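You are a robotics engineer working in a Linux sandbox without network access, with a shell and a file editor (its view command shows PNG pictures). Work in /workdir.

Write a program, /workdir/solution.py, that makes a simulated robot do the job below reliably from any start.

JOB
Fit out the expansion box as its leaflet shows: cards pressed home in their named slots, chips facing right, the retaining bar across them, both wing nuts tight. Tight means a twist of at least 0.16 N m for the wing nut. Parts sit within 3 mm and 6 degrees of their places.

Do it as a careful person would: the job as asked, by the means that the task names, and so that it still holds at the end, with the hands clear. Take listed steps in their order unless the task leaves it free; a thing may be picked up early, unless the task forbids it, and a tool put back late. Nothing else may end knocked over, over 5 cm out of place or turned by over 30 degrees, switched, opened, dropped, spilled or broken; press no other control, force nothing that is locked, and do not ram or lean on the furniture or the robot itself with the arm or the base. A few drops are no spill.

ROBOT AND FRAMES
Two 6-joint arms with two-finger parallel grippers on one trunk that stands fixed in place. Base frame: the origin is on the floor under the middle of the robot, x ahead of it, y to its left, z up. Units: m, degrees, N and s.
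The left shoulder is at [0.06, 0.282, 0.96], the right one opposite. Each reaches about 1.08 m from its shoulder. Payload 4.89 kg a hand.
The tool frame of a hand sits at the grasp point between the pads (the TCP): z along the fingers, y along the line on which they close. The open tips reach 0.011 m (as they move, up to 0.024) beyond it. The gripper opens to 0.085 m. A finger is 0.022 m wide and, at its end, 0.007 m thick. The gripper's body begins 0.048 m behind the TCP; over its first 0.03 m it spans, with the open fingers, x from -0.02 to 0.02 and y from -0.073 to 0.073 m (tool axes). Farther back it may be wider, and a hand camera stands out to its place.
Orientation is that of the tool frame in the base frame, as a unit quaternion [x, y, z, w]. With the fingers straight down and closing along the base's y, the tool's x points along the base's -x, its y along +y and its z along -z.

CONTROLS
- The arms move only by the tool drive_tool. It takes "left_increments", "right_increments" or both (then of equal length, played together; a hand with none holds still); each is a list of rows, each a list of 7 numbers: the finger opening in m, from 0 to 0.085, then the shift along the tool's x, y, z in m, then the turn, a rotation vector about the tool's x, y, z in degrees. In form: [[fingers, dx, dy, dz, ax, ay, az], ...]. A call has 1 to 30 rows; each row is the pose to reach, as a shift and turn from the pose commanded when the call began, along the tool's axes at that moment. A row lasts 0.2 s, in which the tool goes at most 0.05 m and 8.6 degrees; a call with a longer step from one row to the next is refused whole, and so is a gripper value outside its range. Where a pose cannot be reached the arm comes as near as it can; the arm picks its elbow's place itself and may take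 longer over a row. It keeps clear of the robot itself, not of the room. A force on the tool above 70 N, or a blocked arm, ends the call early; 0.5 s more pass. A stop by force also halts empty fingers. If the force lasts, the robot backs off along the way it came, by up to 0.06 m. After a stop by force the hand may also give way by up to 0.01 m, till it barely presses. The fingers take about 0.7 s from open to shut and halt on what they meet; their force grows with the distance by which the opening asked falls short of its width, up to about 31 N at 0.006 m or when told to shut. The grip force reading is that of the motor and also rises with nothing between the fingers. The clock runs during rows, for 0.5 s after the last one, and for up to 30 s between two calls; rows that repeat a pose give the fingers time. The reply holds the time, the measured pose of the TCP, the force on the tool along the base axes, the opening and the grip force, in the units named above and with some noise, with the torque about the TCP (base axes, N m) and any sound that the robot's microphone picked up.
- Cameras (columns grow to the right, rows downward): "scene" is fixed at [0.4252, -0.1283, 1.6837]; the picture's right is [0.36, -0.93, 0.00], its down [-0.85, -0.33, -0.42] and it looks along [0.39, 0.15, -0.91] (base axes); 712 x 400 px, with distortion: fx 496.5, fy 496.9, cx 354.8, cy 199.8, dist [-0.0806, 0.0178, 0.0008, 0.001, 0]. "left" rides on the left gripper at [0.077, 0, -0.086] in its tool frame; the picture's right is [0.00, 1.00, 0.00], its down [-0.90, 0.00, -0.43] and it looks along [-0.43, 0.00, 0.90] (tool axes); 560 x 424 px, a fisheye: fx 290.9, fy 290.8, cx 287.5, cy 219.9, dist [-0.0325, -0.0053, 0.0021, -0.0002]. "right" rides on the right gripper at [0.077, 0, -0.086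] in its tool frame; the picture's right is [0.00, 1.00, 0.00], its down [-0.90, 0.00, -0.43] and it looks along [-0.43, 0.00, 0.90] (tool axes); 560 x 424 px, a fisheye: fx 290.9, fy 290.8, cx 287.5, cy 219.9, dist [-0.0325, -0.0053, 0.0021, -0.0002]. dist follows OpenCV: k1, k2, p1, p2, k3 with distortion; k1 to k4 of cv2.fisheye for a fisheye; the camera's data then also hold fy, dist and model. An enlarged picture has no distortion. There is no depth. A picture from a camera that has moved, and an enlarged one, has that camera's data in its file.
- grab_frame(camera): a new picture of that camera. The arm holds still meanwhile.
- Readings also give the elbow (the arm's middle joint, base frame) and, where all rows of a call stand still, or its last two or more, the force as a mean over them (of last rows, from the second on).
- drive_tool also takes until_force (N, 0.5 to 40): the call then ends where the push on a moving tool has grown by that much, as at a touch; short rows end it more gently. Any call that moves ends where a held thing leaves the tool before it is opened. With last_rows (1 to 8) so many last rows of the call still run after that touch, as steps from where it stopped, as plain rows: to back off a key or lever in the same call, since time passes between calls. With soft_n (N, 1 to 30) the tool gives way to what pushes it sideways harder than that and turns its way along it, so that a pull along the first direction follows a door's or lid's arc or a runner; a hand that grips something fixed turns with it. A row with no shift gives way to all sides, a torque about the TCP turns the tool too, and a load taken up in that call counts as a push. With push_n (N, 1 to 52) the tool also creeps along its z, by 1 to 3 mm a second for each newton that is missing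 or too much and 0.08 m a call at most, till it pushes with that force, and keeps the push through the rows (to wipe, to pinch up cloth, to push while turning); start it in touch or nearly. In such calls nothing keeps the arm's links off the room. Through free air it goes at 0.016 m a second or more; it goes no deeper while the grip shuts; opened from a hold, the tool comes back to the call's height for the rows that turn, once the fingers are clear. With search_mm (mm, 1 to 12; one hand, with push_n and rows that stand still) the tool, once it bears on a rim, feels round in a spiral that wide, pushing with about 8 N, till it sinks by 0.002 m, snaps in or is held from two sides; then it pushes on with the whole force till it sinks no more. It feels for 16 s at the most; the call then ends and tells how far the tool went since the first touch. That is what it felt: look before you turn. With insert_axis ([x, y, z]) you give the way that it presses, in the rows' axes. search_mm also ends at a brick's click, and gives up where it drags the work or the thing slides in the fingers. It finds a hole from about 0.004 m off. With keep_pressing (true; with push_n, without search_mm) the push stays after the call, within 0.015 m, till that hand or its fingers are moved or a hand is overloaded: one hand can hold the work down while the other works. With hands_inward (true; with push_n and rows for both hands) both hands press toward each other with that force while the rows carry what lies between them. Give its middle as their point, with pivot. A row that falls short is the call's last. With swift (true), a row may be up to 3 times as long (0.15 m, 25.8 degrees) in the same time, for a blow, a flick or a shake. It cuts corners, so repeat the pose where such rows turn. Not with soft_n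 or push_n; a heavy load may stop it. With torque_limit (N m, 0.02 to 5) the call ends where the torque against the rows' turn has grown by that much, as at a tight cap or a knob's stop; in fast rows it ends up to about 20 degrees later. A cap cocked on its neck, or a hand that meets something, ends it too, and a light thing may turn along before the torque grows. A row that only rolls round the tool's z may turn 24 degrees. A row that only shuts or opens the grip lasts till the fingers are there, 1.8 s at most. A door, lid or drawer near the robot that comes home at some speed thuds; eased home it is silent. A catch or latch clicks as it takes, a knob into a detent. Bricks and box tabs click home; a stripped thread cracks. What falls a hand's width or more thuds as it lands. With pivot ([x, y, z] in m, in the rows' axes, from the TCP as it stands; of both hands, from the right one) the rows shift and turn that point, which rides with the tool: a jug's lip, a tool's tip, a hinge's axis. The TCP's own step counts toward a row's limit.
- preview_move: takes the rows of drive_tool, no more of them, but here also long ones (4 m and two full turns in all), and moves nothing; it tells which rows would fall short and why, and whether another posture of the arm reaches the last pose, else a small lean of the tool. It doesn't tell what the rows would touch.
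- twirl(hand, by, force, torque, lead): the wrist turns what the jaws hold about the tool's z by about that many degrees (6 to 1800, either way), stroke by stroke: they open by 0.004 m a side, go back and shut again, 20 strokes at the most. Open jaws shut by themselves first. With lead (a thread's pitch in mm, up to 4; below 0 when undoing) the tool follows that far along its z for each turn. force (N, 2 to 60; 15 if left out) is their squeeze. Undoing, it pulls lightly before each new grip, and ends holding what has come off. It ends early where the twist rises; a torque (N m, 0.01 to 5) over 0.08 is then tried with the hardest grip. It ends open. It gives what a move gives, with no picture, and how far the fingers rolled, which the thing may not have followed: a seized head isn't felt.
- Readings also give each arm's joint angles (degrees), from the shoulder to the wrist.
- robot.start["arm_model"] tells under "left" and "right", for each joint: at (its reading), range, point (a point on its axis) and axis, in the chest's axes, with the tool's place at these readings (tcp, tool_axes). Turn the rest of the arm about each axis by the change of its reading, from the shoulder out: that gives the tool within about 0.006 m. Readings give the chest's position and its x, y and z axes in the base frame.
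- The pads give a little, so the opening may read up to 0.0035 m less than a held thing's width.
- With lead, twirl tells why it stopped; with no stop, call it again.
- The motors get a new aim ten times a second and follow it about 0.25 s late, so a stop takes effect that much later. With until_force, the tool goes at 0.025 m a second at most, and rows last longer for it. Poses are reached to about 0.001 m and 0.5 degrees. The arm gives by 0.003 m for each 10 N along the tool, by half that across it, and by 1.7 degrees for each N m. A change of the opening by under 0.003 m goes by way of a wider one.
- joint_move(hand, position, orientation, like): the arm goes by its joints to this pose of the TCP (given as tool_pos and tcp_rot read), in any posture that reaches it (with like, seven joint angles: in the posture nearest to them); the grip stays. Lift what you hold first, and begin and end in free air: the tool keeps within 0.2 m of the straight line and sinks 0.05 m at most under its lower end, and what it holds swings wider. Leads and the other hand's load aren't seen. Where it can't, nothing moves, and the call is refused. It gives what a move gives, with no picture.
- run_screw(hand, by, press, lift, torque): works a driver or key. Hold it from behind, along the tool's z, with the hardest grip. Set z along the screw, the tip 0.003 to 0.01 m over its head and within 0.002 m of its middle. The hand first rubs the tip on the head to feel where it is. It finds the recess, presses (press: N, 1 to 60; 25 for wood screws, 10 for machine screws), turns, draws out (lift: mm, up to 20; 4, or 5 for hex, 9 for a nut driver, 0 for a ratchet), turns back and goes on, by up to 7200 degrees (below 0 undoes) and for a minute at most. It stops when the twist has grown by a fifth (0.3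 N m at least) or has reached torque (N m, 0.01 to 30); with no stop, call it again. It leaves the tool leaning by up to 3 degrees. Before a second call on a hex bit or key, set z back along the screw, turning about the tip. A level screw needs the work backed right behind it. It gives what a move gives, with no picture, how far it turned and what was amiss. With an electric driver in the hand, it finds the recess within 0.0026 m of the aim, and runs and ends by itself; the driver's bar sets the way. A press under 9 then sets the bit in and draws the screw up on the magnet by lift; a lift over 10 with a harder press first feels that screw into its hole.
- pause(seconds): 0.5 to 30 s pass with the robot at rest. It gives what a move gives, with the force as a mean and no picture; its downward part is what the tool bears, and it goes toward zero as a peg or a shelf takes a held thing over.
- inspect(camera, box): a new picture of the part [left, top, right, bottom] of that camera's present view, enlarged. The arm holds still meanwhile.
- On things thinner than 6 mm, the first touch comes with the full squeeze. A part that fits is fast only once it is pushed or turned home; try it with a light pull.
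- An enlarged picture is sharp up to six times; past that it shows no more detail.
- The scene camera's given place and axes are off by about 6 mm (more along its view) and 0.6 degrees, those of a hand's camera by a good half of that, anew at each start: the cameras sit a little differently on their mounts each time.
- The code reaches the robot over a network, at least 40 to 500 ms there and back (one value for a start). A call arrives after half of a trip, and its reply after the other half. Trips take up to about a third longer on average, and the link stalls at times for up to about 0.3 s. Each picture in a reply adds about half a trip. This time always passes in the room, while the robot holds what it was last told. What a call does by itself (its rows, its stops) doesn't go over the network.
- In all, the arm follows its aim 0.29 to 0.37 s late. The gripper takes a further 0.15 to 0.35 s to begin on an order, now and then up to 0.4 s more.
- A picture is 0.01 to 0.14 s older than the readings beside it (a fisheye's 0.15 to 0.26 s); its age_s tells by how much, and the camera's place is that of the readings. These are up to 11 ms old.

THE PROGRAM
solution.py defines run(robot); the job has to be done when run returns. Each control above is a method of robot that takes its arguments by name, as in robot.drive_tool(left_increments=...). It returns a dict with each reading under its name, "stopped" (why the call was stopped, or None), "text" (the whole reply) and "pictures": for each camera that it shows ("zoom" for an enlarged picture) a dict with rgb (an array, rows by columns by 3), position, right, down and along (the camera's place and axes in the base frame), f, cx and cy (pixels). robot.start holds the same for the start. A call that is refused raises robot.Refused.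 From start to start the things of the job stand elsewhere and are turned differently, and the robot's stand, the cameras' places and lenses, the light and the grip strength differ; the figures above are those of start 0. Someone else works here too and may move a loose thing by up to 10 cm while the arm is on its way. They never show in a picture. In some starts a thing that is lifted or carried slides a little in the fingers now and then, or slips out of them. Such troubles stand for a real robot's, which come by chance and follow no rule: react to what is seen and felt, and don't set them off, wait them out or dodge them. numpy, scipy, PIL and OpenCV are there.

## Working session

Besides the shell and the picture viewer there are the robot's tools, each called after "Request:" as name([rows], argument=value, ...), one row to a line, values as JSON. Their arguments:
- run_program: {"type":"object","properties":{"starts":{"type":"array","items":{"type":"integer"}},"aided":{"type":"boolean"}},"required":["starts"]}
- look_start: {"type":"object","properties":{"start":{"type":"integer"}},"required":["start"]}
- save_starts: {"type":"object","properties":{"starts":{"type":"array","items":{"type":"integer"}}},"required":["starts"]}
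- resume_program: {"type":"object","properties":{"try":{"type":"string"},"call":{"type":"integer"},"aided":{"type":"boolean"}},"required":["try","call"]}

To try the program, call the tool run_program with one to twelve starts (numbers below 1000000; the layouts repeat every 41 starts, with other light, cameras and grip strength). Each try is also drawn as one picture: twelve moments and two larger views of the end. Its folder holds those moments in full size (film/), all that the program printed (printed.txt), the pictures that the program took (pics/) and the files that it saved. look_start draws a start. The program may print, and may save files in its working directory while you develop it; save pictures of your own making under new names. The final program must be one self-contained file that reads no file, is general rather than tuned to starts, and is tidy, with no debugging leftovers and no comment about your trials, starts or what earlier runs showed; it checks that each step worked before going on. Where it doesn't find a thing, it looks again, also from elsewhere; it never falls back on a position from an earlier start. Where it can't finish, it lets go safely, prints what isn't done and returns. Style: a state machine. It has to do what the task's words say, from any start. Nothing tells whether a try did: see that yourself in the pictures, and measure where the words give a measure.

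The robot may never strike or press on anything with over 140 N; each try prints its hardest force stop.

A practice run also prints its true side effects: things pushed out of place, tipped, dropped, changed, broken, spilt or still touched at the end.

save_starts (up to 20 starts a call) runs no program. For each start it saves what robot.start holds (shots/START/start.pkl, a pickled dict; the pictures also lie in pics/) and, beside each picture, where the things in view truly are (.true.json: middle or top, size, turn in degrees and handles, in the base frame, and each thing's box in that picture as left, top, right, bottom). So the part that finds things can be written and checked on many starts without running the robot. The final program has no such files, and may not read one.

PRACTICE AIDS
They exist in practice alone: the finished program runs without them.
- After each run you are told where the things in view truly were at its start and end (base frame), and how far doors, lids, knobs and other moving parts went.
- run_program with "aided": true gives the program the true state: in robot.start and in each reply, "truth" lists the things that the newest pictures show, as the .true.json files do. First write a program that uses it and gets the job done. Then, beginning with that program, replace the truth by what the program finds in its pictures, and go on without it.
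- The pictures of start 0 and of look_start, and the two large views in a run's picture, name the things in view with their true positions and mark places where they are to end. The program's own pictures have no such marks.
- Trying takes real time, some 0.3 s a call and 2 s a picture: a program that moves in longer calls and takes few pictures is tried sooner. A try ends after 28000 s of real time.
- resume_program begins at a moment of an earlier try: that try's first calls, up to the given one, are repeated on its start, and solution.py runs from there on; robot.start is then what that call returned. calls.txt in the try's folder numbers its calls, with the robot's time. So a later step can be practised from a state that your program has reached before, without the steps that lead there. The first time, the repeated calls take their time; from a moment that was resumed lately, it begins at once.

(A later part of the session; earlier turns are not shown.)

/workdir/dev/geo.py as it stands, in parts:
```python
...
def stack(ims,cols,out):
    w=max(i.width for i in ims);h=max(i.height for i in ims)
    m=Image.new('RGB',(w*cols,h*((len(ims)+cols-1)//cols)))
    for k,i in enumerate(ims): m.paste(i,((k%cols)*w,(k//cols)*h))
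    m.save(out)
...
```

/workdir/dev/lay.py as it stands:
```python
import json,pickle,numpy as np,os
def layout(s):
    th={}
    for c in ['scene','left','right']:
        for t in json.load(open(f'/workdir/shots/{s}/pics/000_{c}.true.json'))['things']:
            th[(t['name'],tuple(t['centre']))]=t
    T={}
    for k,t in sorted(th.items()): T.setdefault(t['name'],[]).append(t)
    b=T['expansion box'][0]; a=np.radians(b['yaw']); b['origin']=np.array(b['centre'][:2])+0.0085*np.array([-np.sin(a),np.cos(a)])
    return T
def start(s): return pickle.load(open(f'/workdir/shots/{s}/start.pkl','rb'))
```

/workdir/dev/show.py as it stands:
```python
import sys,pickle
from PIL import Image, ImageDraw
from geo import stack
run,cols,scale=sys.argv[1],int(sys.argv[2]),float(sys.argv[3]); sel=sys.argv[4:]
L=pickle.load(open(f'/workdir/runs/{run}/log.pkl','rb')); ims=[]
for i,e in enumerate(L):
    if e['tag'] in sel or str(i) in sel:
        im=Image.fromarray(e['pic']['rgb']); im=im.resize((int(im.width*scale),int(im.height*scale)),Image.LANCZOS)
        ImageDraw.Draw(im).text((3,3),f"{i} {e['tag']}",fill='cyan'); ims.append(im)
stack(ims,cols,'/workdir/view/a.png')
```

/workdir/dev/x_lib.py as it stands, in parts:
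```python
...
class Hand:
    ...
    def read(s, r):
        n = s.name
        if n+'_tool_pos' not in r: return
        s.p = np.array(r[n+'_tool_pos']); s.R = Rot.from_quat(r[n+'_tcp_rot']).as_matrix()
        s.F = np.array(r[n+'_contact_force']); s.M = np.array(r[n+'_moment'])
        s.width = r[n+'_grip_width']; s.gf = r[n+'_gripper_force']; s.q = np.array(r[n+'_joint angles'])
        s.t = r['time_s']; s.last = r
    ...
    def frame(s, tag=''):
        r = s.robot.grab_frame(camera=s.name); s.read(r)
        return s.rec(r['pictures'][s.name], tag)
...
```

View /workdir/view/a.png

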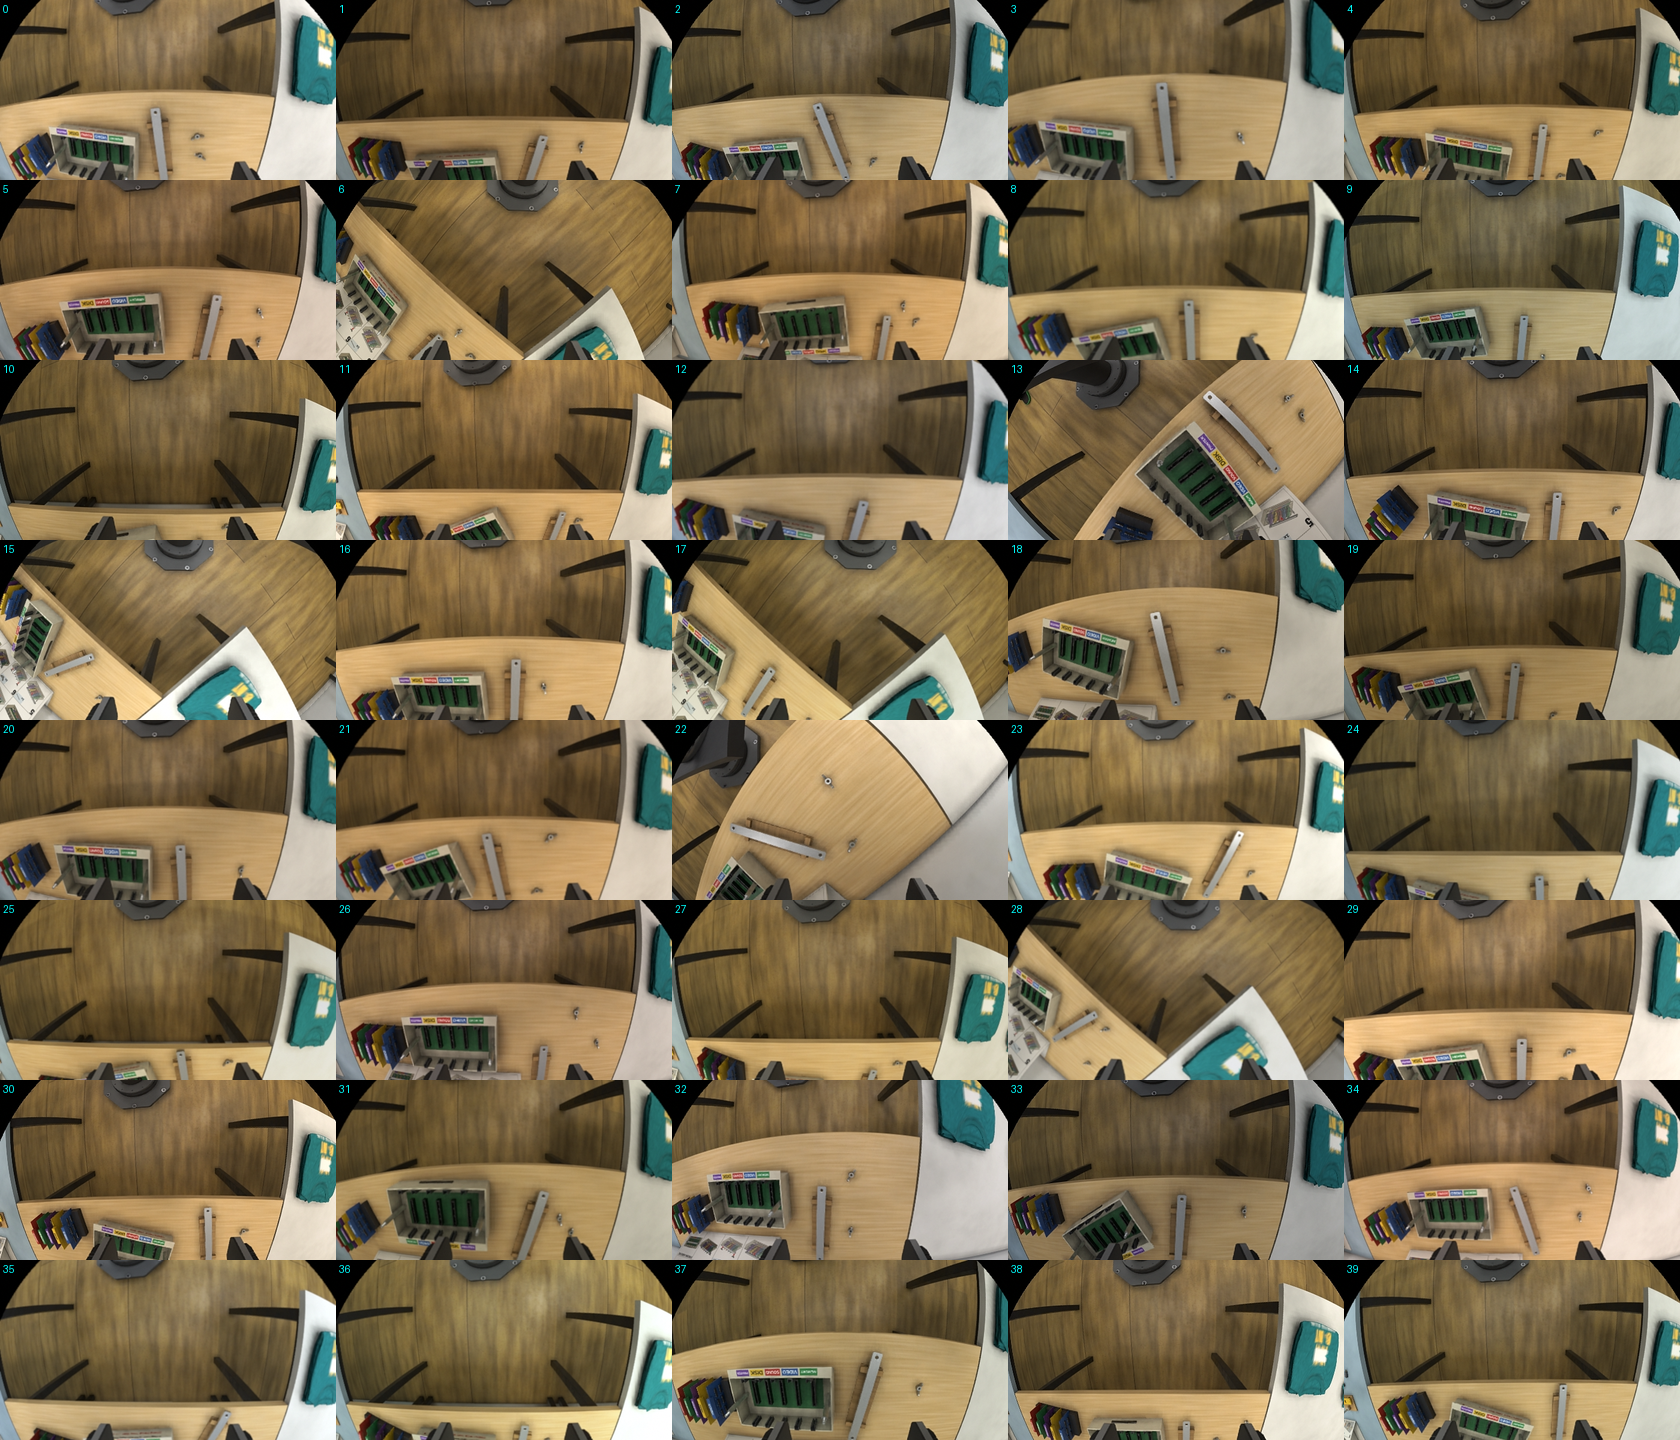

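```bash
mkdir -p /workdir/dev/src; cd /workdir/dev/src
cat > a_head.py <<'EOF'
"""Fits out the expansion box: five cards, the retaining bar, two wing nuts.

Poses are 4 x 4 matrices, in the base frame unless named otherwise; units are m, degrees and N.
A solid is a pair of corners (low, high) of a block in its owner's frame.
"""
import itertools
from dataclasses import dataclass, field

import cv2
import numpy as np
from numpy.linalg import inv, norm
from scipy.optimize import least_squares
from scipy.spatial.transform import Rotation

UP = np.array([0.0, 0.0, 1.0])


# ---------------------------------------------------------------------------------------- poses

def pose(position=(0, 0, 0), turn=(0, 0, 0)):
    """A pose from a position and a rotation vector."""
    result = np.eye(4)
    result[:3, :3] = cv2.Rodrigues(np.radians(np.array(turn, float)))[0]
    result[:3, 3] = position
    return result


def level(position, yaw):
    return pose(position, UP * yaw)


def put(frame, points):
    """Points given in a frame, as that frame's parent sees them."""
    return np.asarray(points, float) @ frame[:3, :3].T + frame[:3, 3]


def shifted(frame, shift):
    return pose(shift) @ frame


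def turned(frame, point, turn):
    """A pose turned about a point of the base frame."""
    return pose(point, turn) @ pose(-np.asarray(point)) @ frame


def turn_of(frame):
    return Rotation.from_matrix(frame[:3, :3]).as_rotvec(degrees=True)


def heading(vector):
    return np.degrees(np.arctan2(vector[1], vector[0]))


def direction(yaw):
    return np.array([np.cos(np.radians(yaw)), np.sin(np.radians(yaw)), 0.0])


def between(first, last, share):
    """The pose so far along the straight way from one pose to another."""
    result = first @ pose(turn=share * turn_of(inv(first) @ last))
    result[:3, 3] += share * (last[:3, 3] - first[:3, 3])
    return result


def tool_pose(point, yaw, lean=0.0, depth=0.0):
    """The tool with its fingers down and its camera facing along yaw. A lean tips the fingers
    that way too. The point lies on the tool's axis, depth beyond the TCP."""
    return level(point, yaw) @ pose(turn=(0, 180 - lean, 0)) @ pose((0, 0, -depth))


# --------------------------------------------------------------------------------------- solids

def block(x, y, z):
    """A solid from three spans; a single number stands for a span of that much each way."""
    return np.array([(-s, s) if np.isscalar(s) else sorted(s) for s in (x, y, z)], float).T


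def corners(solids):
    return np.array([c for solid in solids for c in itertools.product(*solid.T)])


def shell(solids, spacing=0.008):
    """Points spread over the faces of solids."""
    points = []
    for low, high in solids:
        steps = [np.linspace(a, b, int((b - a) / spacing) + 2) for a, b in zip(low, high)]
        grid = np.stack(np.meshgrid(*steps), -1).reshape(-1, 3)
        points.append(grid[((grid == low) | (grid == high)).any(1)])
    return np.concatenate(points)


def distance(points, solids):
    """The least distance from points to solids; below 0 where one lies inside."""
    if not len(points):
        return np.inf
    solids = np.asarray(solids)
    out = np.maximum(solids[:, 0] - points[:, None], points[:, None] - solids[:, 1])
    return (norm(np.maximum(out, 0), axis=2) + np.minimum(out.max(2), 0)).min()


def hidden(eye, points, solids):
    """Which points have a solid between them and the eye."""
    solids = np.asarray(solids)
    rays = (points - eye)[:, None] + 1e-12
    a, b = (solids[:, 0] - eye) / rays, (solids[:, 1] - eye) / rays
    enter, leave = np.minimum(a, b).max(2), np.maximum(a, b).min(2)
    return ((enter < leave) & (leave > 0) & (enter < 1 - 0.0015 / norm(rays, axis=2))).any(1)
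EOF
cat > b_robot.py <<'EOF'


# ------------------------------------------------------------------------------------ the robot

SIDES = {"left": 1, "right": -1}
SHOULDER = np.array([0.06, -0.42, 0.96])     # on the right arm's first axis; the left mirrors it
UPPER_ARM, FOREARM = 0.425, 0.392
WRIST_ASIDE, WRIST_AHEAD, WRIST_TO_TCP = 0.134, 0.1, 0.242
LINK_RADIUS = 0.055
ROLL_RANGE = 170.0
CAMERA_PLACE = np.array([0.077, 0.0, -0.087])
WIDE_OPEN = 0.085


@dataclass
class Posture:
    slack: float            # reach left over; below 0 the pose is out of reach
    swing: float            # heading of the arm's plane
    roll: float             # the last joint, counted about the tool's z
    links: np.ndarray       # points along the wrist and the forearm


def posture(side, tool):
    """How an arm stands for a pose of its tool, elbow up."""
    mirror = np.array([1.0, -side, 1.0])
    x, z = tool[:3, 0] * mirror, tool[:3, 2] * mirror
    wrist = tool[:3, 3] * mirror - WRIST_TO_TCP * z - SHOULDER
    radius = max(norm(wrist[:2]), WRIST_ASIDE)
    swing = heading(wrist) - np.degrees(np.arcsin(WRIST_ASIDE / radius))
    ahead, aside = direction(swing), direction(swing + 90)
    link = np.cross(z, aside)
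    straightness = norm(link)
    link /= straightness
    bend = wrist - WRIST_AHEAD * link
    end = bend - WRIST_ASIDE * aside
    span = norm(end)
    slack = min(UPPER_ARM + FOREARM - span, span - 0.25, straightness - 0.4)
    lift = np.arctan2(end[2], end @ ahead) + np.arccos(np.clip(
        (span ** 2 + UPPER_ARM ** 2 - FOREARM ** 2) / (2 * span * UPPER_ARM), -1, 1))
    elbow = UPPER_ARM * (np.cos(lift) * ahead + np.sin(lift) * UP)
    links = np.vstack([np.linspace(wrist + 0.06 * z, wrist, 2), np.linspace(wrist, bend, 3)[1:],
                       np.linspace(bend, end, 3)[1:], np.linspace(end, elbow, 7)[1:]])
    roll = np.degrees(np.arctan2(np.cross(x, link) @ z, -x @ link))
    return Posture(slack, -side * swing, -side * roll, (links + SHOULDER) * mirror)


def tip_depth(opening):
    """How far the finger tips reach beyond the TCP."""
    return np.interp(opening, (0.025, 0.04, 0.055, 0.07, 0.085), (0.024, 0.0232, 0.021, 0.017, 0.011))


def hand_solids(opening):
    half, tip = opening / 2, tip_depth(opening)
    solids = [block(0.039, 0.039, (-0.16, -0.075)), block(0.02, 0.073, (-0.08, -0.048)),
              block((0.03, 0.1), 0.024, (-0.118, -0.082)), block((-0.052, 0), 0.03, (-0.125, -0.083))]
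    for sign in (1, -1):
        solids += [block(0.011, (sign * half, sign * (half + 0.007)), (tip - 0.038, tip)),
                   block(0.0115, (sign * half, sign * (half + 0.0135)), (tip - 0.04, tip - 0.005)),
                   block(0.0195, (sign * half, sign * min(half + 0.046, 0.073)), (-0.05, tip - 0.042))]
    return np.array(solids)


def clearance(side, tool, opening, points):
    """The least distance from the hand, the wrist and the forearm to any of the points."""
    if not len(points):
        return np.inf
    local = put(inv(tool), points)
    links = posture(side, tool).links
    return min(distance(local[norm(local, axis=1) < 0.25], hand_solids(opening)),
               np.sqrt(((points[:, None] - links) ** 2).sum(2).min()) - LINK_RADIUS)
EOF
cd ..; cat > t_ik.py <<'EOF'
exec(open('src/a_head.py').read()+open('src/b_robot.py').read())
from lay import *
for k in (0,1,6,13,22):
    s=start(k)
    for n,sd in SIDES.items():
        T=np.eye(4); T[:3,:3]=Rotation.from_quat(s[n+'_tcp_rot']).as_matrix(); T[:3,3]=s[n+'_tool_pos']
        p=posture(sd,T); print(k,n,round(p.slack,3),round(p.swing,1),round(p.roll,1),s[n+'_joint angles'],p.links[-1].round(3),s[n+'_elbow'])
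print(tool_pose((1,0,0),0,20).round(2))
import time; t=time.time()
for i in range(1000): posture(1,T)
print(time.time()-t)
EOF
python3 t_ik.py
```

```text
0 left 0.28 0.1 0.1 [-0.1, 7.4, 0.0, 98.0, 105.5, 90.0, -0.1] [0.115 0.42  1.381] [0.1144, 0.4157, 1.3796]
0 right 0.283 9.4 9.4 [9.4, 0.3, 0.0, 98.7, 99.0, 90.0, 9.4] [ 0.062 -0.42   1.385] [0.061, -0.4128, 1.3833]
1 left 0.204 -16.4 -16.4 [16.4, 20.6, 0.0, 82.8, 103.5, 90.0, 16.4] [0.204 0.378 1.358] [0.2034, 0.3711, 1.357]
1 right 0.278 -11.9 -11.9 [-11.9, 5.7, 0.0, 99.5, 105.3, 90.0, -11.9] [ 0.102 -0.429  1.383] [0.1042, -0.425, 1.3851]
6 left 0.179 -39.5 -39.5 [39.5, 20.5, 0.0, 77.5, 98.0, 90.0, 39.5] [0.175 0.326 1.358] [0.1709, 0.3191, 1.3568]
6 right 0.28 -88.5 -88.5 [-88.5, 3.0, 0.0, 99.2, 102.3, 90.0, -88.5] [ 0.061 -0.442  1.384] [0.0688, -0.4419, 1.383]
13 left 0.112 33.4 33.4 [-33.3, -24.2, 0.0, 127.6, 103.3, 90.0, -33.3] [-0.086  0.324  1.348] [-0.08, 0.3165, 1.3469]
13 right 0.197 29.0 29.0 [29.0, 23.0, 0.0, 81.3, 104.3, 90.0, 29.0] [ 0.205 -0.339  1.351] [0.1988, -0.3318, 1.3511]
22 left 0.16 74.1 74.1 [-74.1, -7.9, 0.0, 119.8, 112.0, 90.0, -74.1] [0.044 0.364 1.381] [0.0517, 0.3617, 1.3806]
22 right 0.169 29.6 29.6 [29.6, 22.5, 0.0, 75.2, 97.7, 90.0, 29.6] [ 0.201 -0.34   1.353] [0.198, -0.3322, 1.3514]
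[[-0.94  0.    0.34  1.  ]
 [ 0.    1.    0.    0.  ]
 [-0.34  0.   -0.94  0.  ]
 [ 0.    0.    0.    1.  ]]
0.18334174156188965
```

```bash
cd /workdir/dev; python3 - <<'EOF'
from geo import *
import pickle
b,mL,mR,G=pickle.load(open('cal1.pkl','rb')); print(b,mL,mR,{k:round(v*1000,2) for k,v in G.items()})
EOF
python3 show.py 006_start0 4 0.7 4 5 7 10 11 13 14 15 16 17 33 35; cat g8.py | head -40
```

```text
[  0.7468   0.0853 -97.0706] [ 0.0024 -0.0034  0.0086 -0.0021 -0.0016  0.0018] [-0.0009  0.0014 -0.0073  0.0046  0.0016 -0.0062] {'zr': np.float64(61.99), 'zl': np.float64(62.02), 'lw': np.float64(16.44), 'ly0': np.float64(-78.54), 'ly1': np.float64(-64.66), 'pitch': 36.0, 'hx': np.float64(114.86), 'hy': np.float64(62.76), 'ix': np.float64(112.01), 'iy': np.float64(60.02), 'fy': np.float64(-80.04), 'px': np.float64(92.12), 'py0': -42.0, 'py1': np.float64(36.08), 'zp': np.float64(11.72), 'cz': 18.0, 'cx': 2.0, 'cy0': -32.0, 'cy1': 32.0}
from geo import *
b,mL,mR,G=pickle.load(open('cal1.pkl','rb'))
L=pickle.load(open('../runs/007_start0/log.pkl','rb'))
src=open('g2.py').read(); exec(src[src.index('COL='):src.index('def world')])
src=open('g7.py').read(); exec(src[src.index('def calib'):src.index('_,mR=')])
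vs=[V(e) for e in L if e['tag']=='box']
b1,m1=calib(vs,b,mL)
for v in vs:
    d=v.c0-(v.e['p']+v.A0.T@MA@MP); print(np.round(d*1000,2), np.round(Rot.from_matrix(v.A0.T@MA@v.e['R'].T).as_rotvec(degrees=True),2))
    v.c0=v.e['p']+v.A0.T@MA@MP
calib(vs,b,mL)
vs=[V(e) for e in L if e['tag']=='side']
for v in vs: v.set(m1)
ims=[]; o=np.array([.62,-.05,1.02])
xr=(-.11,.075);yr=(-.1,.13)
ims.append(grid(vs[0].rect(o,np.array([1.,0,0]),np.array([0,0,1.]),xr,yr,0.00028),xr,yr,0.00028))
xr=(-.08,.08)
ims.append(grid(vs[2].rect(o,np.array([1.,0,0]),np.array([0,0,1.]),xr,yr,0.00028),xr,yr,0.00028))
stack(ims,2,'../view/a.png')
for u in [(879,203),(1079,205),(816,234),(1214,236),(809,478),(1220,480),(912,448),(1117,449)]:
    d=vs[1].ray((np.array(u)-[672,0]+.5)/1.2-.5); p=vs[1].c+d*(-.05+.0008-vs[1].c[1])/d[1]; print(np.round((p-o)*1000,1))
```

View /workdir/view/a.png

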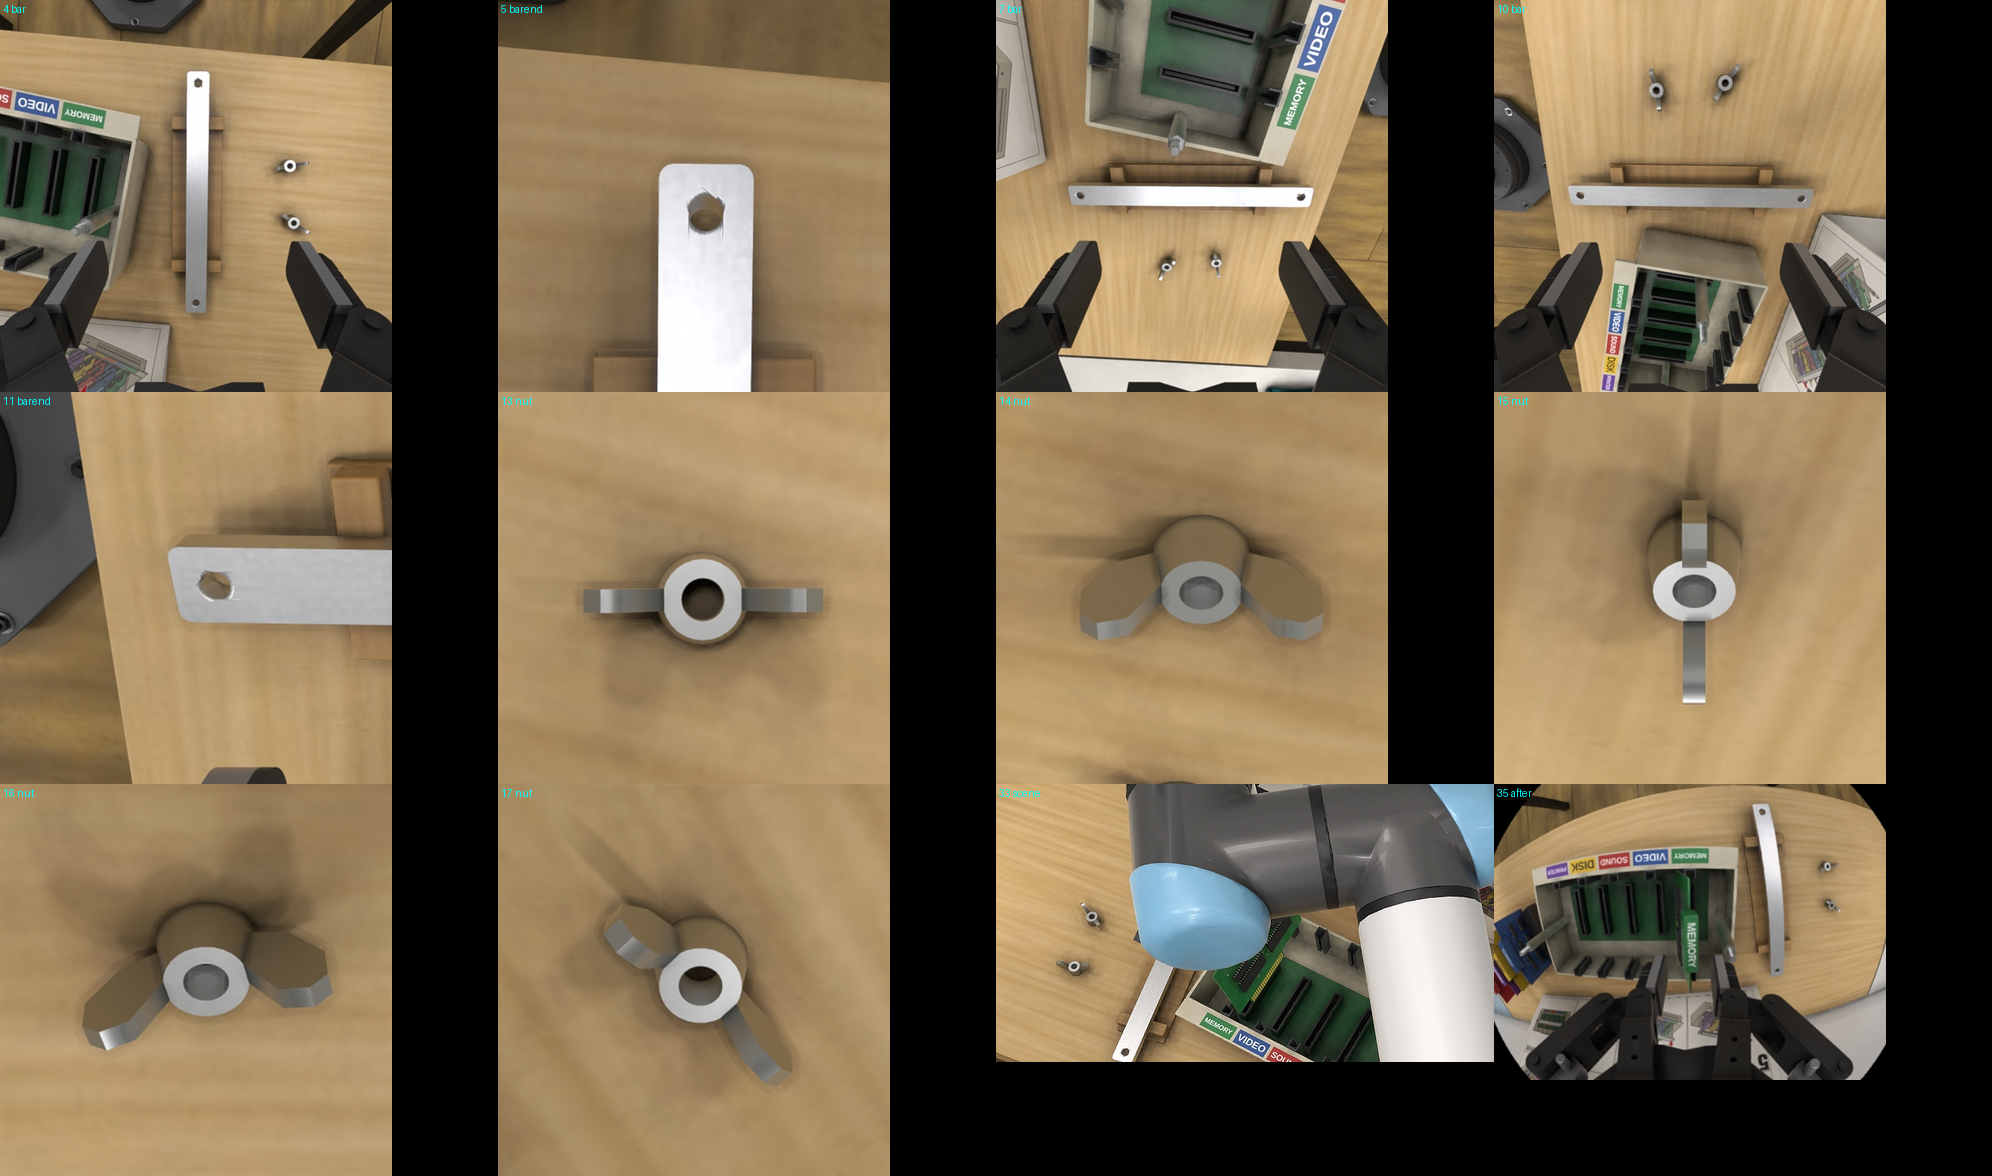

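```bash
cd /workdir/dev/src
cat > c_parts.py <<'EOF'


# ------------------------------------------------------------------------------------ the parts
# Box: origin on the table under the tub's middle, slots along x, labels on the -y side.
# Card: origin on top of the handle, chips toward +x. Bar: origin on its top, length along x.
# Nut: origin under the hub, wings along x.

TABLE_HEIGHT = 0.74          # a first guess; it is measured on the box
CREAM = np.array([195.0, 188.0, 170.0])
COLOURS = {"memory": (60, 130, 80), "video": (55, 95, 165), "sound": (175, 65, 65),
           "disk": (200, 165, 60), "printer": (105, 60, 145)}    # in the order of slots and steps
SLOT_X = {name: 0.036 * (index - 2) for index, name in enumerate(COLOURS)}
POST_X = (-0.104, 0.104)
RIM, GUIDE_TOP, STUD_TOP = 0.062, 0.066, 0.119
LABEL_Y = (-0.0785, -0.0646)
CARD_HOME, CARD_IN_HOLDER, CARD_HEIGHT, BOARD_HEIGHT = 0.104, 0.091, 0.086, 0.077
BAR_HOME, BAR_ON_REST, BAR_THICKNESS = 0.113, 0.023, 0.008
HUB_HEIGHT, HUB_WIDTH, WING_HEIGHT, WING_SPAN = 0.009, 0.013, 0.017, 0.033

BOX_SOLIDS = np.array(
    [block(0.115, (-0.08, -0.06), (0, RIM)), block(0.115, (0.06, 0.0628), (0, RIM))]
    + [block((s * 0.112, s * 0.115), 0.06, (0, RIM)) for s in (1, -1)]
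    + [block((x - r, x + r), r, (0, top)) for x in POST_X
       for r, top in ((0.0055, 0.103), (0.003, STUD_TOP))]
    + [block((x - 0.005, x + 0.005), (s * 0.051, s * 0.06), (0, GUIDE_TOP))
       for x in SLOT_X.values() for s in (1, -1)])
CARD_SOLIDS = np.array([block(0.006, 0.027, (-0.016, 0)), block(0.0008, 0.055, (-BOARD_HEIGHT, -0.008)),
                        block(0.0008, (-0.038, 0.018), (-CARD_HEIGHT, -BOARD_HEIGHT))])
BAR_SOLIDS = np.array([block(0.114, 0.01, (-BAR_THICKNESS, 0))])
NUT_SOLIDS = np.array([block(0.0045, 0.0045, (0, HUB_HEIGHT))]
                      + [block((s * 0.009, s * 0.015), 0.0015, (0.006, 0.015)) for s in (1, -1)])

LEANS = (0, 5, -5, 10, -10, 15, -15, 20, -20, 25, -25, 30, -30)


@dataclass
class Grasp:
    tool: np.ndarray        # the tool's pose in the part's frame
    width: float            # of the part between the pads
    opening: float          # of the fingers as they come and go
    cost: float


def tip_grasp(point, yaw, lean, width, opening, cost=0.0):
    """A grasp that sets the finger tips at a point; with a lean, their lower corners."""
    across = np.clip(lean / 15, -1, 1) * 0.008
    tool = tool_pose(point, yaw, lean, tip_depth(width)) @ pose((-across, 0, 0))
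    return Grasp(tool, width, opening, cost + abs(lean) / 40)


CARD_GRASPS = [Grasp(tool_pose((0, 0, -0.008), yaw, lean, 0.016), 0.012, 0.028, abs(lean) / 40)
               for yaw in (90, -90) for lean in LEANS]
BAR_GRASPS = [tip_grasp((x, 0, -0.009), yaw, lean, 0.02, 0.036, abs(x) * 5)
              for x in (0, 0.04, -0.04) for yaw in (0, 180) for lean in LEANS]
NUT_GRASPS = [tip_grasp((0, 0, 0.0025), yaw, lean, width, width + 0.013, cost)
              for yaws, width, cost in (((90, -90), WING_SPAN, 0), ((0, 180), HUB_WIDTH, 0.3))
              for yaw in yaws for lean in LEANS + (35, -35)]
EOF
cd ..; cat > t_plan.py <<'EOF'
exec(''.join(open(f'src/{n}.py').read() for n in ('a_head','b_robot','c_parts')))
from lay import *
def margin(side,tools):
    ps=[posture(side,t) for t in tools]
    return min(min(p.slack for p in ps), min(ROLL_RANGE-abs(p.roll) for p in ps)/300)
def plan(start,goals,grasps,l0,l1):
    best=[]
    for n,sd in SIDES.items():
        for g in grasps:
            a=start@g.tool; m0=margin(sd,[a,shifted(a,UP*l0)])
            if m0<0.006: continue
            for G in goals:
                bs=[x@g.tool for x in G]; m=min(m0,margin(sd,bs+[shifted(bs[0],UP*l1)]))
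                if m>0.006: best.append((min(m,.04)/.04*.6-g.cost-(abs(posture(sd,a).roll)+abs(posture(sd,bs[0]).roll))/2000,n[0],round(np.degrees(np.arccos(-a[2,2]))),int(m*1000),int(posture(sd,a).roll),int(posture(sd,bs[0]).roll),round(g.width*1000)))
    return max(best)[1:] if best else None
for s in range(40):
    T=layout(s); b=T['expansion box'][0]; B=level((*b['origin'],.74),b['yaw']); out=[]
    for n in COLOURS:
        if n+' card' not in T: continue
        c=T[n+' card'][0]; p=plan(level((*c['centre'][:2],.831),c['yaw']),[[B@pose((SLOT_X[n],0,CARD_HOME))]],CARD_GRASPS,.09,.09)
        out.append(p and '%s%d %d(%d,%d)'%p[:5])
    c=T['retaining bar'][0]; p=plan(level((*c['centre'][:2],.763),c['yaw']),[[B@level((0,0,BAR_HOME),y)] for y in (0,180)],BAR_GRASPS,.05,.04)
    print(s,*out,'| bar',p)
    out=[]
    for c in T['wing nut']:
        for x in POST_X:
            p=plan(level((*c['centre'][:2],.74),c['yaw']),[[B@level((x,0,STUD_TOP),y-k) for k in (0,40,80)] for y in range(0,360,15)],NUT_GRASPS,.04,.03)
            out.append(p and '%s%d %d w%d'%(*p[:3],p[5]))
    tw=[]
    for x in POST_X:
        P=put(B,(x,0,STUD_TOP+.02))
        tw.append(max((int(1000*posture(sd,tool_pose(P,heading(P-SHOULDER*[1,-sd,1]),l,.024)).slack),n[0],l) for n,sd in SIDES.items() for l in (0,)))
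    print('      nuts',out,tw)
EOF
python3 t_plan.py
```

```text
0 r15 41(-14,39) l0 32(131,-6) r0 41(-16,34) r0 65(-8,32) r0 66(-10,-150) | bar ('l', 0, 137, -7, 81, 20)
      nuts ['l0 161 w33', 'l0 96 w33', 'l0 161 w33', 'l0 96 w33'] [(164, 'l', 0), (118, 'r', 0)]
1 r15 46(0,18) r5 18(7,-164) r5 33(-3,13) r5 46(5,11) None | bar ('l', 5, 33, 2, 67, 20)
      nuts ['l0 51 w33', 'l30 35 w33', 'l0 11 w33', 'l25 15 w33'] [(54, 'l', 0), (53, 'r', 0)]
2 r5 52(8,21) r0 28(16,-161) r0 63(5,16) r0 78(13,13) r15 6(9,-168) | bar ('l', 0, 73, -25, 63, 20)
      nuts ['l0 126 w33', 'l10 40 w33', 'l0 126 w33', 'l10 40 w33'] [(129, 'l', 0), (112, 'r', 0)]
3 r10 39(-8,31) r5 43(0,-150) r0 44(-10,26) r0 64(-2,24) r0 39(-5,-158) | bar ('l', 0, 38, -12, 75, 20)
      nuts ['l0 71 w33', 'l15 38 w33', 'l20 42 w33', 'l20 42 w33'] [(74, 'l', 0), (109, 'r', 0)]
4 r0 41(1,36) r0 65(10,-145) r0 89(-1,32) r0 111(7,30) r0 58(4,-152) | bar ('l', 0, 103, -3, 78, 20)
      nuts ['l0 132 w33', 'l0 59 w33', 'l0 132 w33', 'l0 59 w33'] [(135, 'l', 0), (164, 'r', 0)]
5 r0 32(-10,28) r0 53(-1,-153) r0 73(-12,23) r0 91(-4,21) r0 30(-7,-160) | bar ('l', 0, 152, 5, 69, 20)
      nuts ['l0 196 w33', 'l0 92 w33', 'l0 194 w33', 'l0 92 w33'] [(200, 'l', 0), (135, 'r', 0)]
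6 r5 34(-25,29) r5 41(-8,-152) r5 39(-30,21) r5 35(-14,17) r5 33(160,13) | bar ('r', 0, 123, 42, -67, 20)
      nuts ['r0 199 w33', 'r0 77 w33', 'r0 199 w33', 'r0 77 w33'] [(206, 'r', 0), (86, 'r', 0)]
7 r0 18(11,-164) r0 85(20,17) r0 34(8,-159) r0 42(17,-157) r0 32(14,24) | bar ('l', 0, 141, 0, 65, 20)
      nuts ['l0 78 w33', 'l0 191 w33', 'l0 78 w33', 'l0 191 w33'] [(125, 'r', 0), (195, 'l', 0)]
8 r0 85(-13,10) l20 6(133,-31) r0 106(-16,4) r0 114(-6,2) None | bar ('l', 0, 60, -17, 51, 20)
      nuts ['l0 130 w33', 'l15 32 w33', 'l0 116 w33', 'l15 32 w33'] [(133, 'l', 0), (136, 'r', 0)]
9 r0 90(-13,11) None r0 112(-15,6) r0 121(-7,3) None | bar ('l', 5, 37, -8, 55, 20)
      nuts ['l0 82 w33', 'l30 41 w33', 'l5 43 w33', 'l30 41 w33'] [(91, 'l', 0), (145, 'r', 0)]
10 r0 22(163,1) r5 51(-9,3) r0 19(161,6) r0 6(168,8) r10 43(-14,11) | bar ('l', 0, 46, -2, 56, 20)
      nuts ['l20 36 w33', 'l0 110 w33', 'l20 36 w33', 'l10 47 w33'] [(50, 'r', 0), (113, 'l', 0)]
11 r15 45(-2,6) l15 48(143,-32) r10 39(-4,1) r10 45(3,0) None | bar ('l', 0, 100, 15, 51, 20)
      nuts ['l0 171 w33', 'l5 38 w33', 'l10 34 w13', 'l10 34 w13'] [(174, 'l', 0), (23, 'l', 0)]
12 r15 38(0,30) r10 41(7,-152) r5 42(-3,25) r0 40(5,22) r0 33(2,-159) | bar ('r', 15, 33, 39, -71, 20)
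      nuts ['l20 45 w33', 'l35 17 w33', 'l20 45 w33', 'l35 17 w33'] [(-13, 'l', 0), (84, 'r', 0)]
13 l0 129(-64,82) l0 97(-58,-97) l0 66(-65,81) l0 36(-61,80) l10 33(-66,-108) | bar ('l', 15, 39, 6, -7, 20)
      nuts ['l15 42 w33', 'l15 42 w33', 'l0 33 w33', 'l10 36 w33'] [(177, 'l', 0), (16, 'l', 0)]
14 r0 62(-41,36) r0 81(-33,-145) r0 110(-43,32) r0 133(-36,30) r0 95(141,27) | bar ('l', 0, 105, -10, 77, 20)
      nuts ['l0 135 w33', 'l0 59 w33', 'l0 28 w33', 'l0 28 w33'] [(138, 'l', 0), (186, 'r', 0)]
15 r15 34(-25,-62) r10 20(-8,99) r15 38(-30,-66) r15 36(-14,-68) r15 34(-19,94) | bar ('r', 0, 90, 64, 14, 20)
      nuts ['r5 41 w33', 'r0 183 w33', 'r5 41 w33', 'r0 164 w33'] [(35, 'r', 0), (190, 'r', 0)]
16 r5 50(-12,22) r0 33(-4,-159) r0 64(-14,17) r0 79(-6,15) r0 9(-9,-167) | bar ('l', 0, 45, -8, 66, 20)
      nuts ['l0 93 w33', 'l15 35 w33', 'l20 33 w13', 'l20 33 w13'] [(96, 'l', 0), (116, 'r', 0)]
17 r10 33(-38,13) r15 35(159,11) r10 44(-42,5) r15 43(-26,0) r10 25(146,-4) | bar ('r', 0, 116, 35, -84, 20)
      nuts ['r0 170 w33', 'r0 95 w33', 'r0 170 w33', 'r0 95 w33'] [(177, 'r', 0), (104, 'r', 0)]
18 r20 38(-9,52) l5 40(136,5) r0 47(-11,46) r0 76(-2,44) r0 104(-5,-137) | bar ('l', 0, 144, -10, -87, 20)
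      nuts ['l0 148 w33', 'l0 123 w33', 'l0 119 w33', 'l0 119 w33'] [(151, 'l', 0), (140, 'r', 0)]
19 r0 119(0,9) l20 11(-32,147) r0 139(-4,4) r0 147(5,1) None | bar ('l', 0, 63, -8, 50, 20)
      nuts ['l0 134 w33', 'l15 32 w33', 'l0 53 w33', 'l15 32 w33'] [(138, 'l', 0), (170, 'r', 0)]
20 r0 122(-24,27) r0 48(-15,-155) r0 162(-27,22) r0 180(-18,19) r0 39(158,16) | bar ('l', 0, 108, -16, 65, 20)
      nuts ['l0 158 w33', 'l0 44 w33', 'l0 96 w33', 'l0 44 w33'] [(161, 'l', 0), (223, 'r', 0)]
21 r0 98(-15,7) l20 21(130,-34) r0 116(-18,2) r0 122(-9,0) r0 7(167,-3) | bar ('l', 0, 72, -21, 48, 20)
      nuts ['l0 146 w33', 'r0 32 w33', 'l0 146 w33', 'l15 38 w33'] [(149, 'l', 0), (142, 'r', 0)]
22 l0 72(-29,-2) l0 32(160,-7) l0 103(-32,-12) l0 121(-23,-17) l0 54(153,-21) | bar ('l', 5, 38, -12, 69, 20)
      nuts ['l20 42 w33', 'l20 42 w33', 'l0 78 w33', 'l0 111 w33'] [(87, 'l', 0), (180, 'l', 0)]
23 r10 33(-3,47) r0 33(5,-136) r0 60(-6,42) r0 87(2,40) r0 93(0,-141) | bar ('l', 0, 95, 17, 89, 20)
      nuts ['l0 105 w33', 'l0 69 w33', 'l0 99 w33', 'l0 69 w33'] [(108, 'l', 0), (148, 'r', 0)]
24 r30 14(10,38) None r20 38(7,35) r15 46(15,33) r5 33(12,-149) | bar ('l', 0, 15, -4, 85, 20)
      nuts ['l5 43 w33', 'l15 35 w33', 'l5 43 w33', 'l15 35 w33'] [(34, 'l', 0), (43, 'r', 0)]
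25 r10 51(-3,9) None r5 47(-5,4) r5 55(1,2) None | bar ('l', 5, 40, -16, 55, 20)
      nuts ['l0 91 w33', 'l30 44 w33', 'l0 91 w33', 'l30 44 w33'] [(94, 'l', 0), (51, 'r', 0)]
26 r0 66(2,26) r0 48(11,-155) r0 105(0,22) r0 123(8,19) r0 23(5,-162) | bar ('l', 0, 91, -5, 67, 20)
      nuts ['l0 146 w33', 'l0 39 w33', 'l0 146 w33', 'l0 39 w33'] [(149, 'l', 0), (165, 'r', 0)]
27 r30 44(14,25) r20 26(18,-155) r15 32(11,22) r15 50(20,20) r5 24(16,-162) | bar ('l', 25, 19, 9, 79, 20)
      nuts ['l10 47 w33', 'l35 30 w33', 'l10 47 w33', 'l35 30 w33'] [(14, 'l', 0), (26, 'r', 0)]
28 r10 32(-24,8) None r10 36(-29,0) r10 36(-13,-5) r5 8(159,-11) | bar ('r', 0, 85, 57, 89, 20)
      nuts ['r0 133 w33', 'r0 76 w33', 'r0 133 w33', 'r0 76 w33'] [(141, 'r', 0), (85, 'r', 0)]
29 r10 50(14,23) r5 35(-159,20) r0 42(10,17) r0 57(18,15) r0 21(-163,12) | bar ('l', 0, 130, -1, 64, 20)
      nuts ['l0 181 w33', 'l0 65 w33', 'l0 181 w33', 'l0 65 w33'] [(185, 'l', 0), (93, 'r', 0)]
30 l5 46(-42,5) l0 86(144,2) r5 37(0,43) l0 84(-38,-2) l0 59(140,-5) | bar ('l', 0, 143, -1, -89, 20)
      nuts ['l0 152 w33', 'l0 117 w33', 'l0 69 w33', 'l0 69 w33'] [(155, 'l', 0), (121, 'l', 0)]
31 r5 36(-16,-152) r10 33(-9,30) r10 10(-18,-147) None r30 23(-14,35) | bar ('l', 0, 113, 18, 81, 20)
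      nuts ['l0 81 w33', 'l0 145 w33', 'l0 81 w33', 'l0 117 w33'] [(84, 'l', 0), (148, 'l', 0)]
32 r15 32(0,36) r10 40(7,-145) r5 46(-3,32) r0 49(4,29) r0 56(2,-152) | bar ('l', 0, 130, 5, 78, 20)
      nuts ['l0 171 w33', 'l0 97 w33', 'l0 126 w33', 'l0 97 w33'] [(174, 'l', 0), (100, 'r', 0)]
33 r0 11(-5,166) r0 121(4,-10) None l20 41(-42,135) r0 115(-2,-2) | bar ('l', 0, 84, -7, 37, 20)
      nuts ['l15 42 w33', 'l0 169 w33', 'l15 42 w33', 'l0 80 w33'] [(129, 'r', 0), (173, 'l', 0)]
34 r0 147(-22,22) r0 32(-13,-160) r0 182(-25,16) r0 197(-16,14) r0 32(160,11) | bar ('r', 0, 65, 12, -73, 20)
      nuts ['l0 166 w33', 'l0 37 w33', 'l0 166 w33', 'l0 37 w33'] [(170, 'l', 0), (236, 'r', 0)]
35 l30 30(-17,-10) l15 6(168,-10) r25 34(17,24) r20 36(25,22) None | bar ('l', 0, 85, 25, 75, 20)
      nuts ['l0 119 w33', 'l0 37 w33', 'l30 35 w33', 'l30 35 w33'] [(123, 'l', 0), (40, 'l', 0)]
36 r15 40(21,29) r10 42(26,-153) r5 42(17,24) r0 40(25,21) r0 43(-156,19) | bar ('l', 5, 36, -1, 75, 20)
      nuts ['l0 63 w33', 'l20 40 w33', 'l0 63 w33', 'l20 40 w33'] [(66, 'l', 0), (82, 'r', 0)]
37 r20 34(6,33) l5 35(152,-10) r10 44(3,28) r5 46(11,26) r0 44(9,-156) | bar ('l', 0, 108, 11, 76, 20)
      nuts ['l0 140 w33', 'l0 61 w33', 'l0 24 w33', 'l0 24 w33'] [(144, 'l', 0), (72, 'r', 0)]
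38 r0 25(10,-162) r0 37(19,20) r5 40(7,-157) r10 41(15,-154) r15 39(14,27) | bar ('l', 0, 84, -3, 71, 20)
      nuts ['l5 42 w33', 'l0 125 w33', 'l5 42 w33', 'l0 125 w33'] [(77, 'r', 0), (129, 'l', 0)]
39 r25 36(-11,48) l5 31(134,3) r5 41(-14,43) r0 53(-4,41) r0 80(-7,-140) | bar ('l', 0, 84, -4, -88, 20)
      nuts ['l0 90 w33', 'l0 62 w33', 'l0 90 w33', 'l0 62 w33'] [(93, 'l', 0), (114, 'r', 0)]
```

```bash
cd /workdir/dev; cat > t_plan2.py <<'EOF'
exec(''.join(open(f'src/{n}.py').read() for n in ('a_head','b_robot','c_parts')))
from lay import *
for s in range(40):
    T=layout(s); b=T['expansion box'][0]; B=level((*b['origin'],.74),b['yaw'])
    for n in COLOURS:
        if n+' card' not in T: continue
        c=T[n+' card'][0]; A=level((*c['centre'][:2],.831),c['yaw']); G=B@pose((SLOT_X[n],0,CARD_HOME)); o={}
        for h,sd in SIDES.items():
            for g in CARD_GRASPS:
                a,bb=A@g.tool,G@g.tool
                ps=[posture(sd,t) for t in (a,shifted(a,UP*.09),bb,shifted(bb,UP*.09))]
                sl=min(p.slack for p in ps)
                if sl>.01:
                    key=(h[0],abs(ps[0].roll)>90); v=(g.cost-min(sl,.03)*20,round(g.cost*40),int(sl*1000),round(ps[0].roll,1),round(ps[2].roll,1))
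                    o[key]=min(o.get(key,v),v)
        if not any(max(abs(v[3]),abs(v[4]))<170 for v in o.values()): print(s,n,{k:v[1:] for k,v in o.items()})
EOF
python3 t_plan2.py | sed 's/np.float64//g; s/np.True_/T/g; s/np.False_/F/g'
```

```text
1 printer {('r', T): (0, 34, (-177.2), (8.4)), ('r', F): (0, 34, (2.8), (-171.6))}
8 video {('r', T): (0, 96, (176.4), (7.5)), ('r', F): (0, 96, (-3.6), (-172.5))}
8 printer {('r', T): (0, 120, (170.0), (-0.5)), ('r', F): (0, 120, (-10.0), (179.5))}
9 video {('r', T): (0, 101, (175.3), (8.9)), ('r', F): (0, 101, (-4.7), (-171.1))}
11 printer {('r', T): (5, 26, (-179.1), (-2.8)), ('r', F): (5, 26, (0.9), (177.2))}
19 printer {('r', T): (0, 153, (-177.5), (-1.4)), ('r', F): (0, 153, (2.5), (178.6))}
24 video {}
25 video {('r', T): (5, 27, (-175.7), (6.9)), ('r', F): (5, 27, (4.3), (-173.1))}
25 printer {('r', T): (0, 37, (179.5), (-0.4)), ('r', F): (0, 37, (-0.5), (179.6))}
28 video {('r', T): (10, 42, (172.5), (4.7)), ('r', F): (10, 42, (-7.5), (-175.3))}
31 disk {}
33 sound {('r', F): (0, 121, (-9.2), (172.0)), ('r', T): (0, 121, (170.8), (-8.0))}
35 printer {}
```

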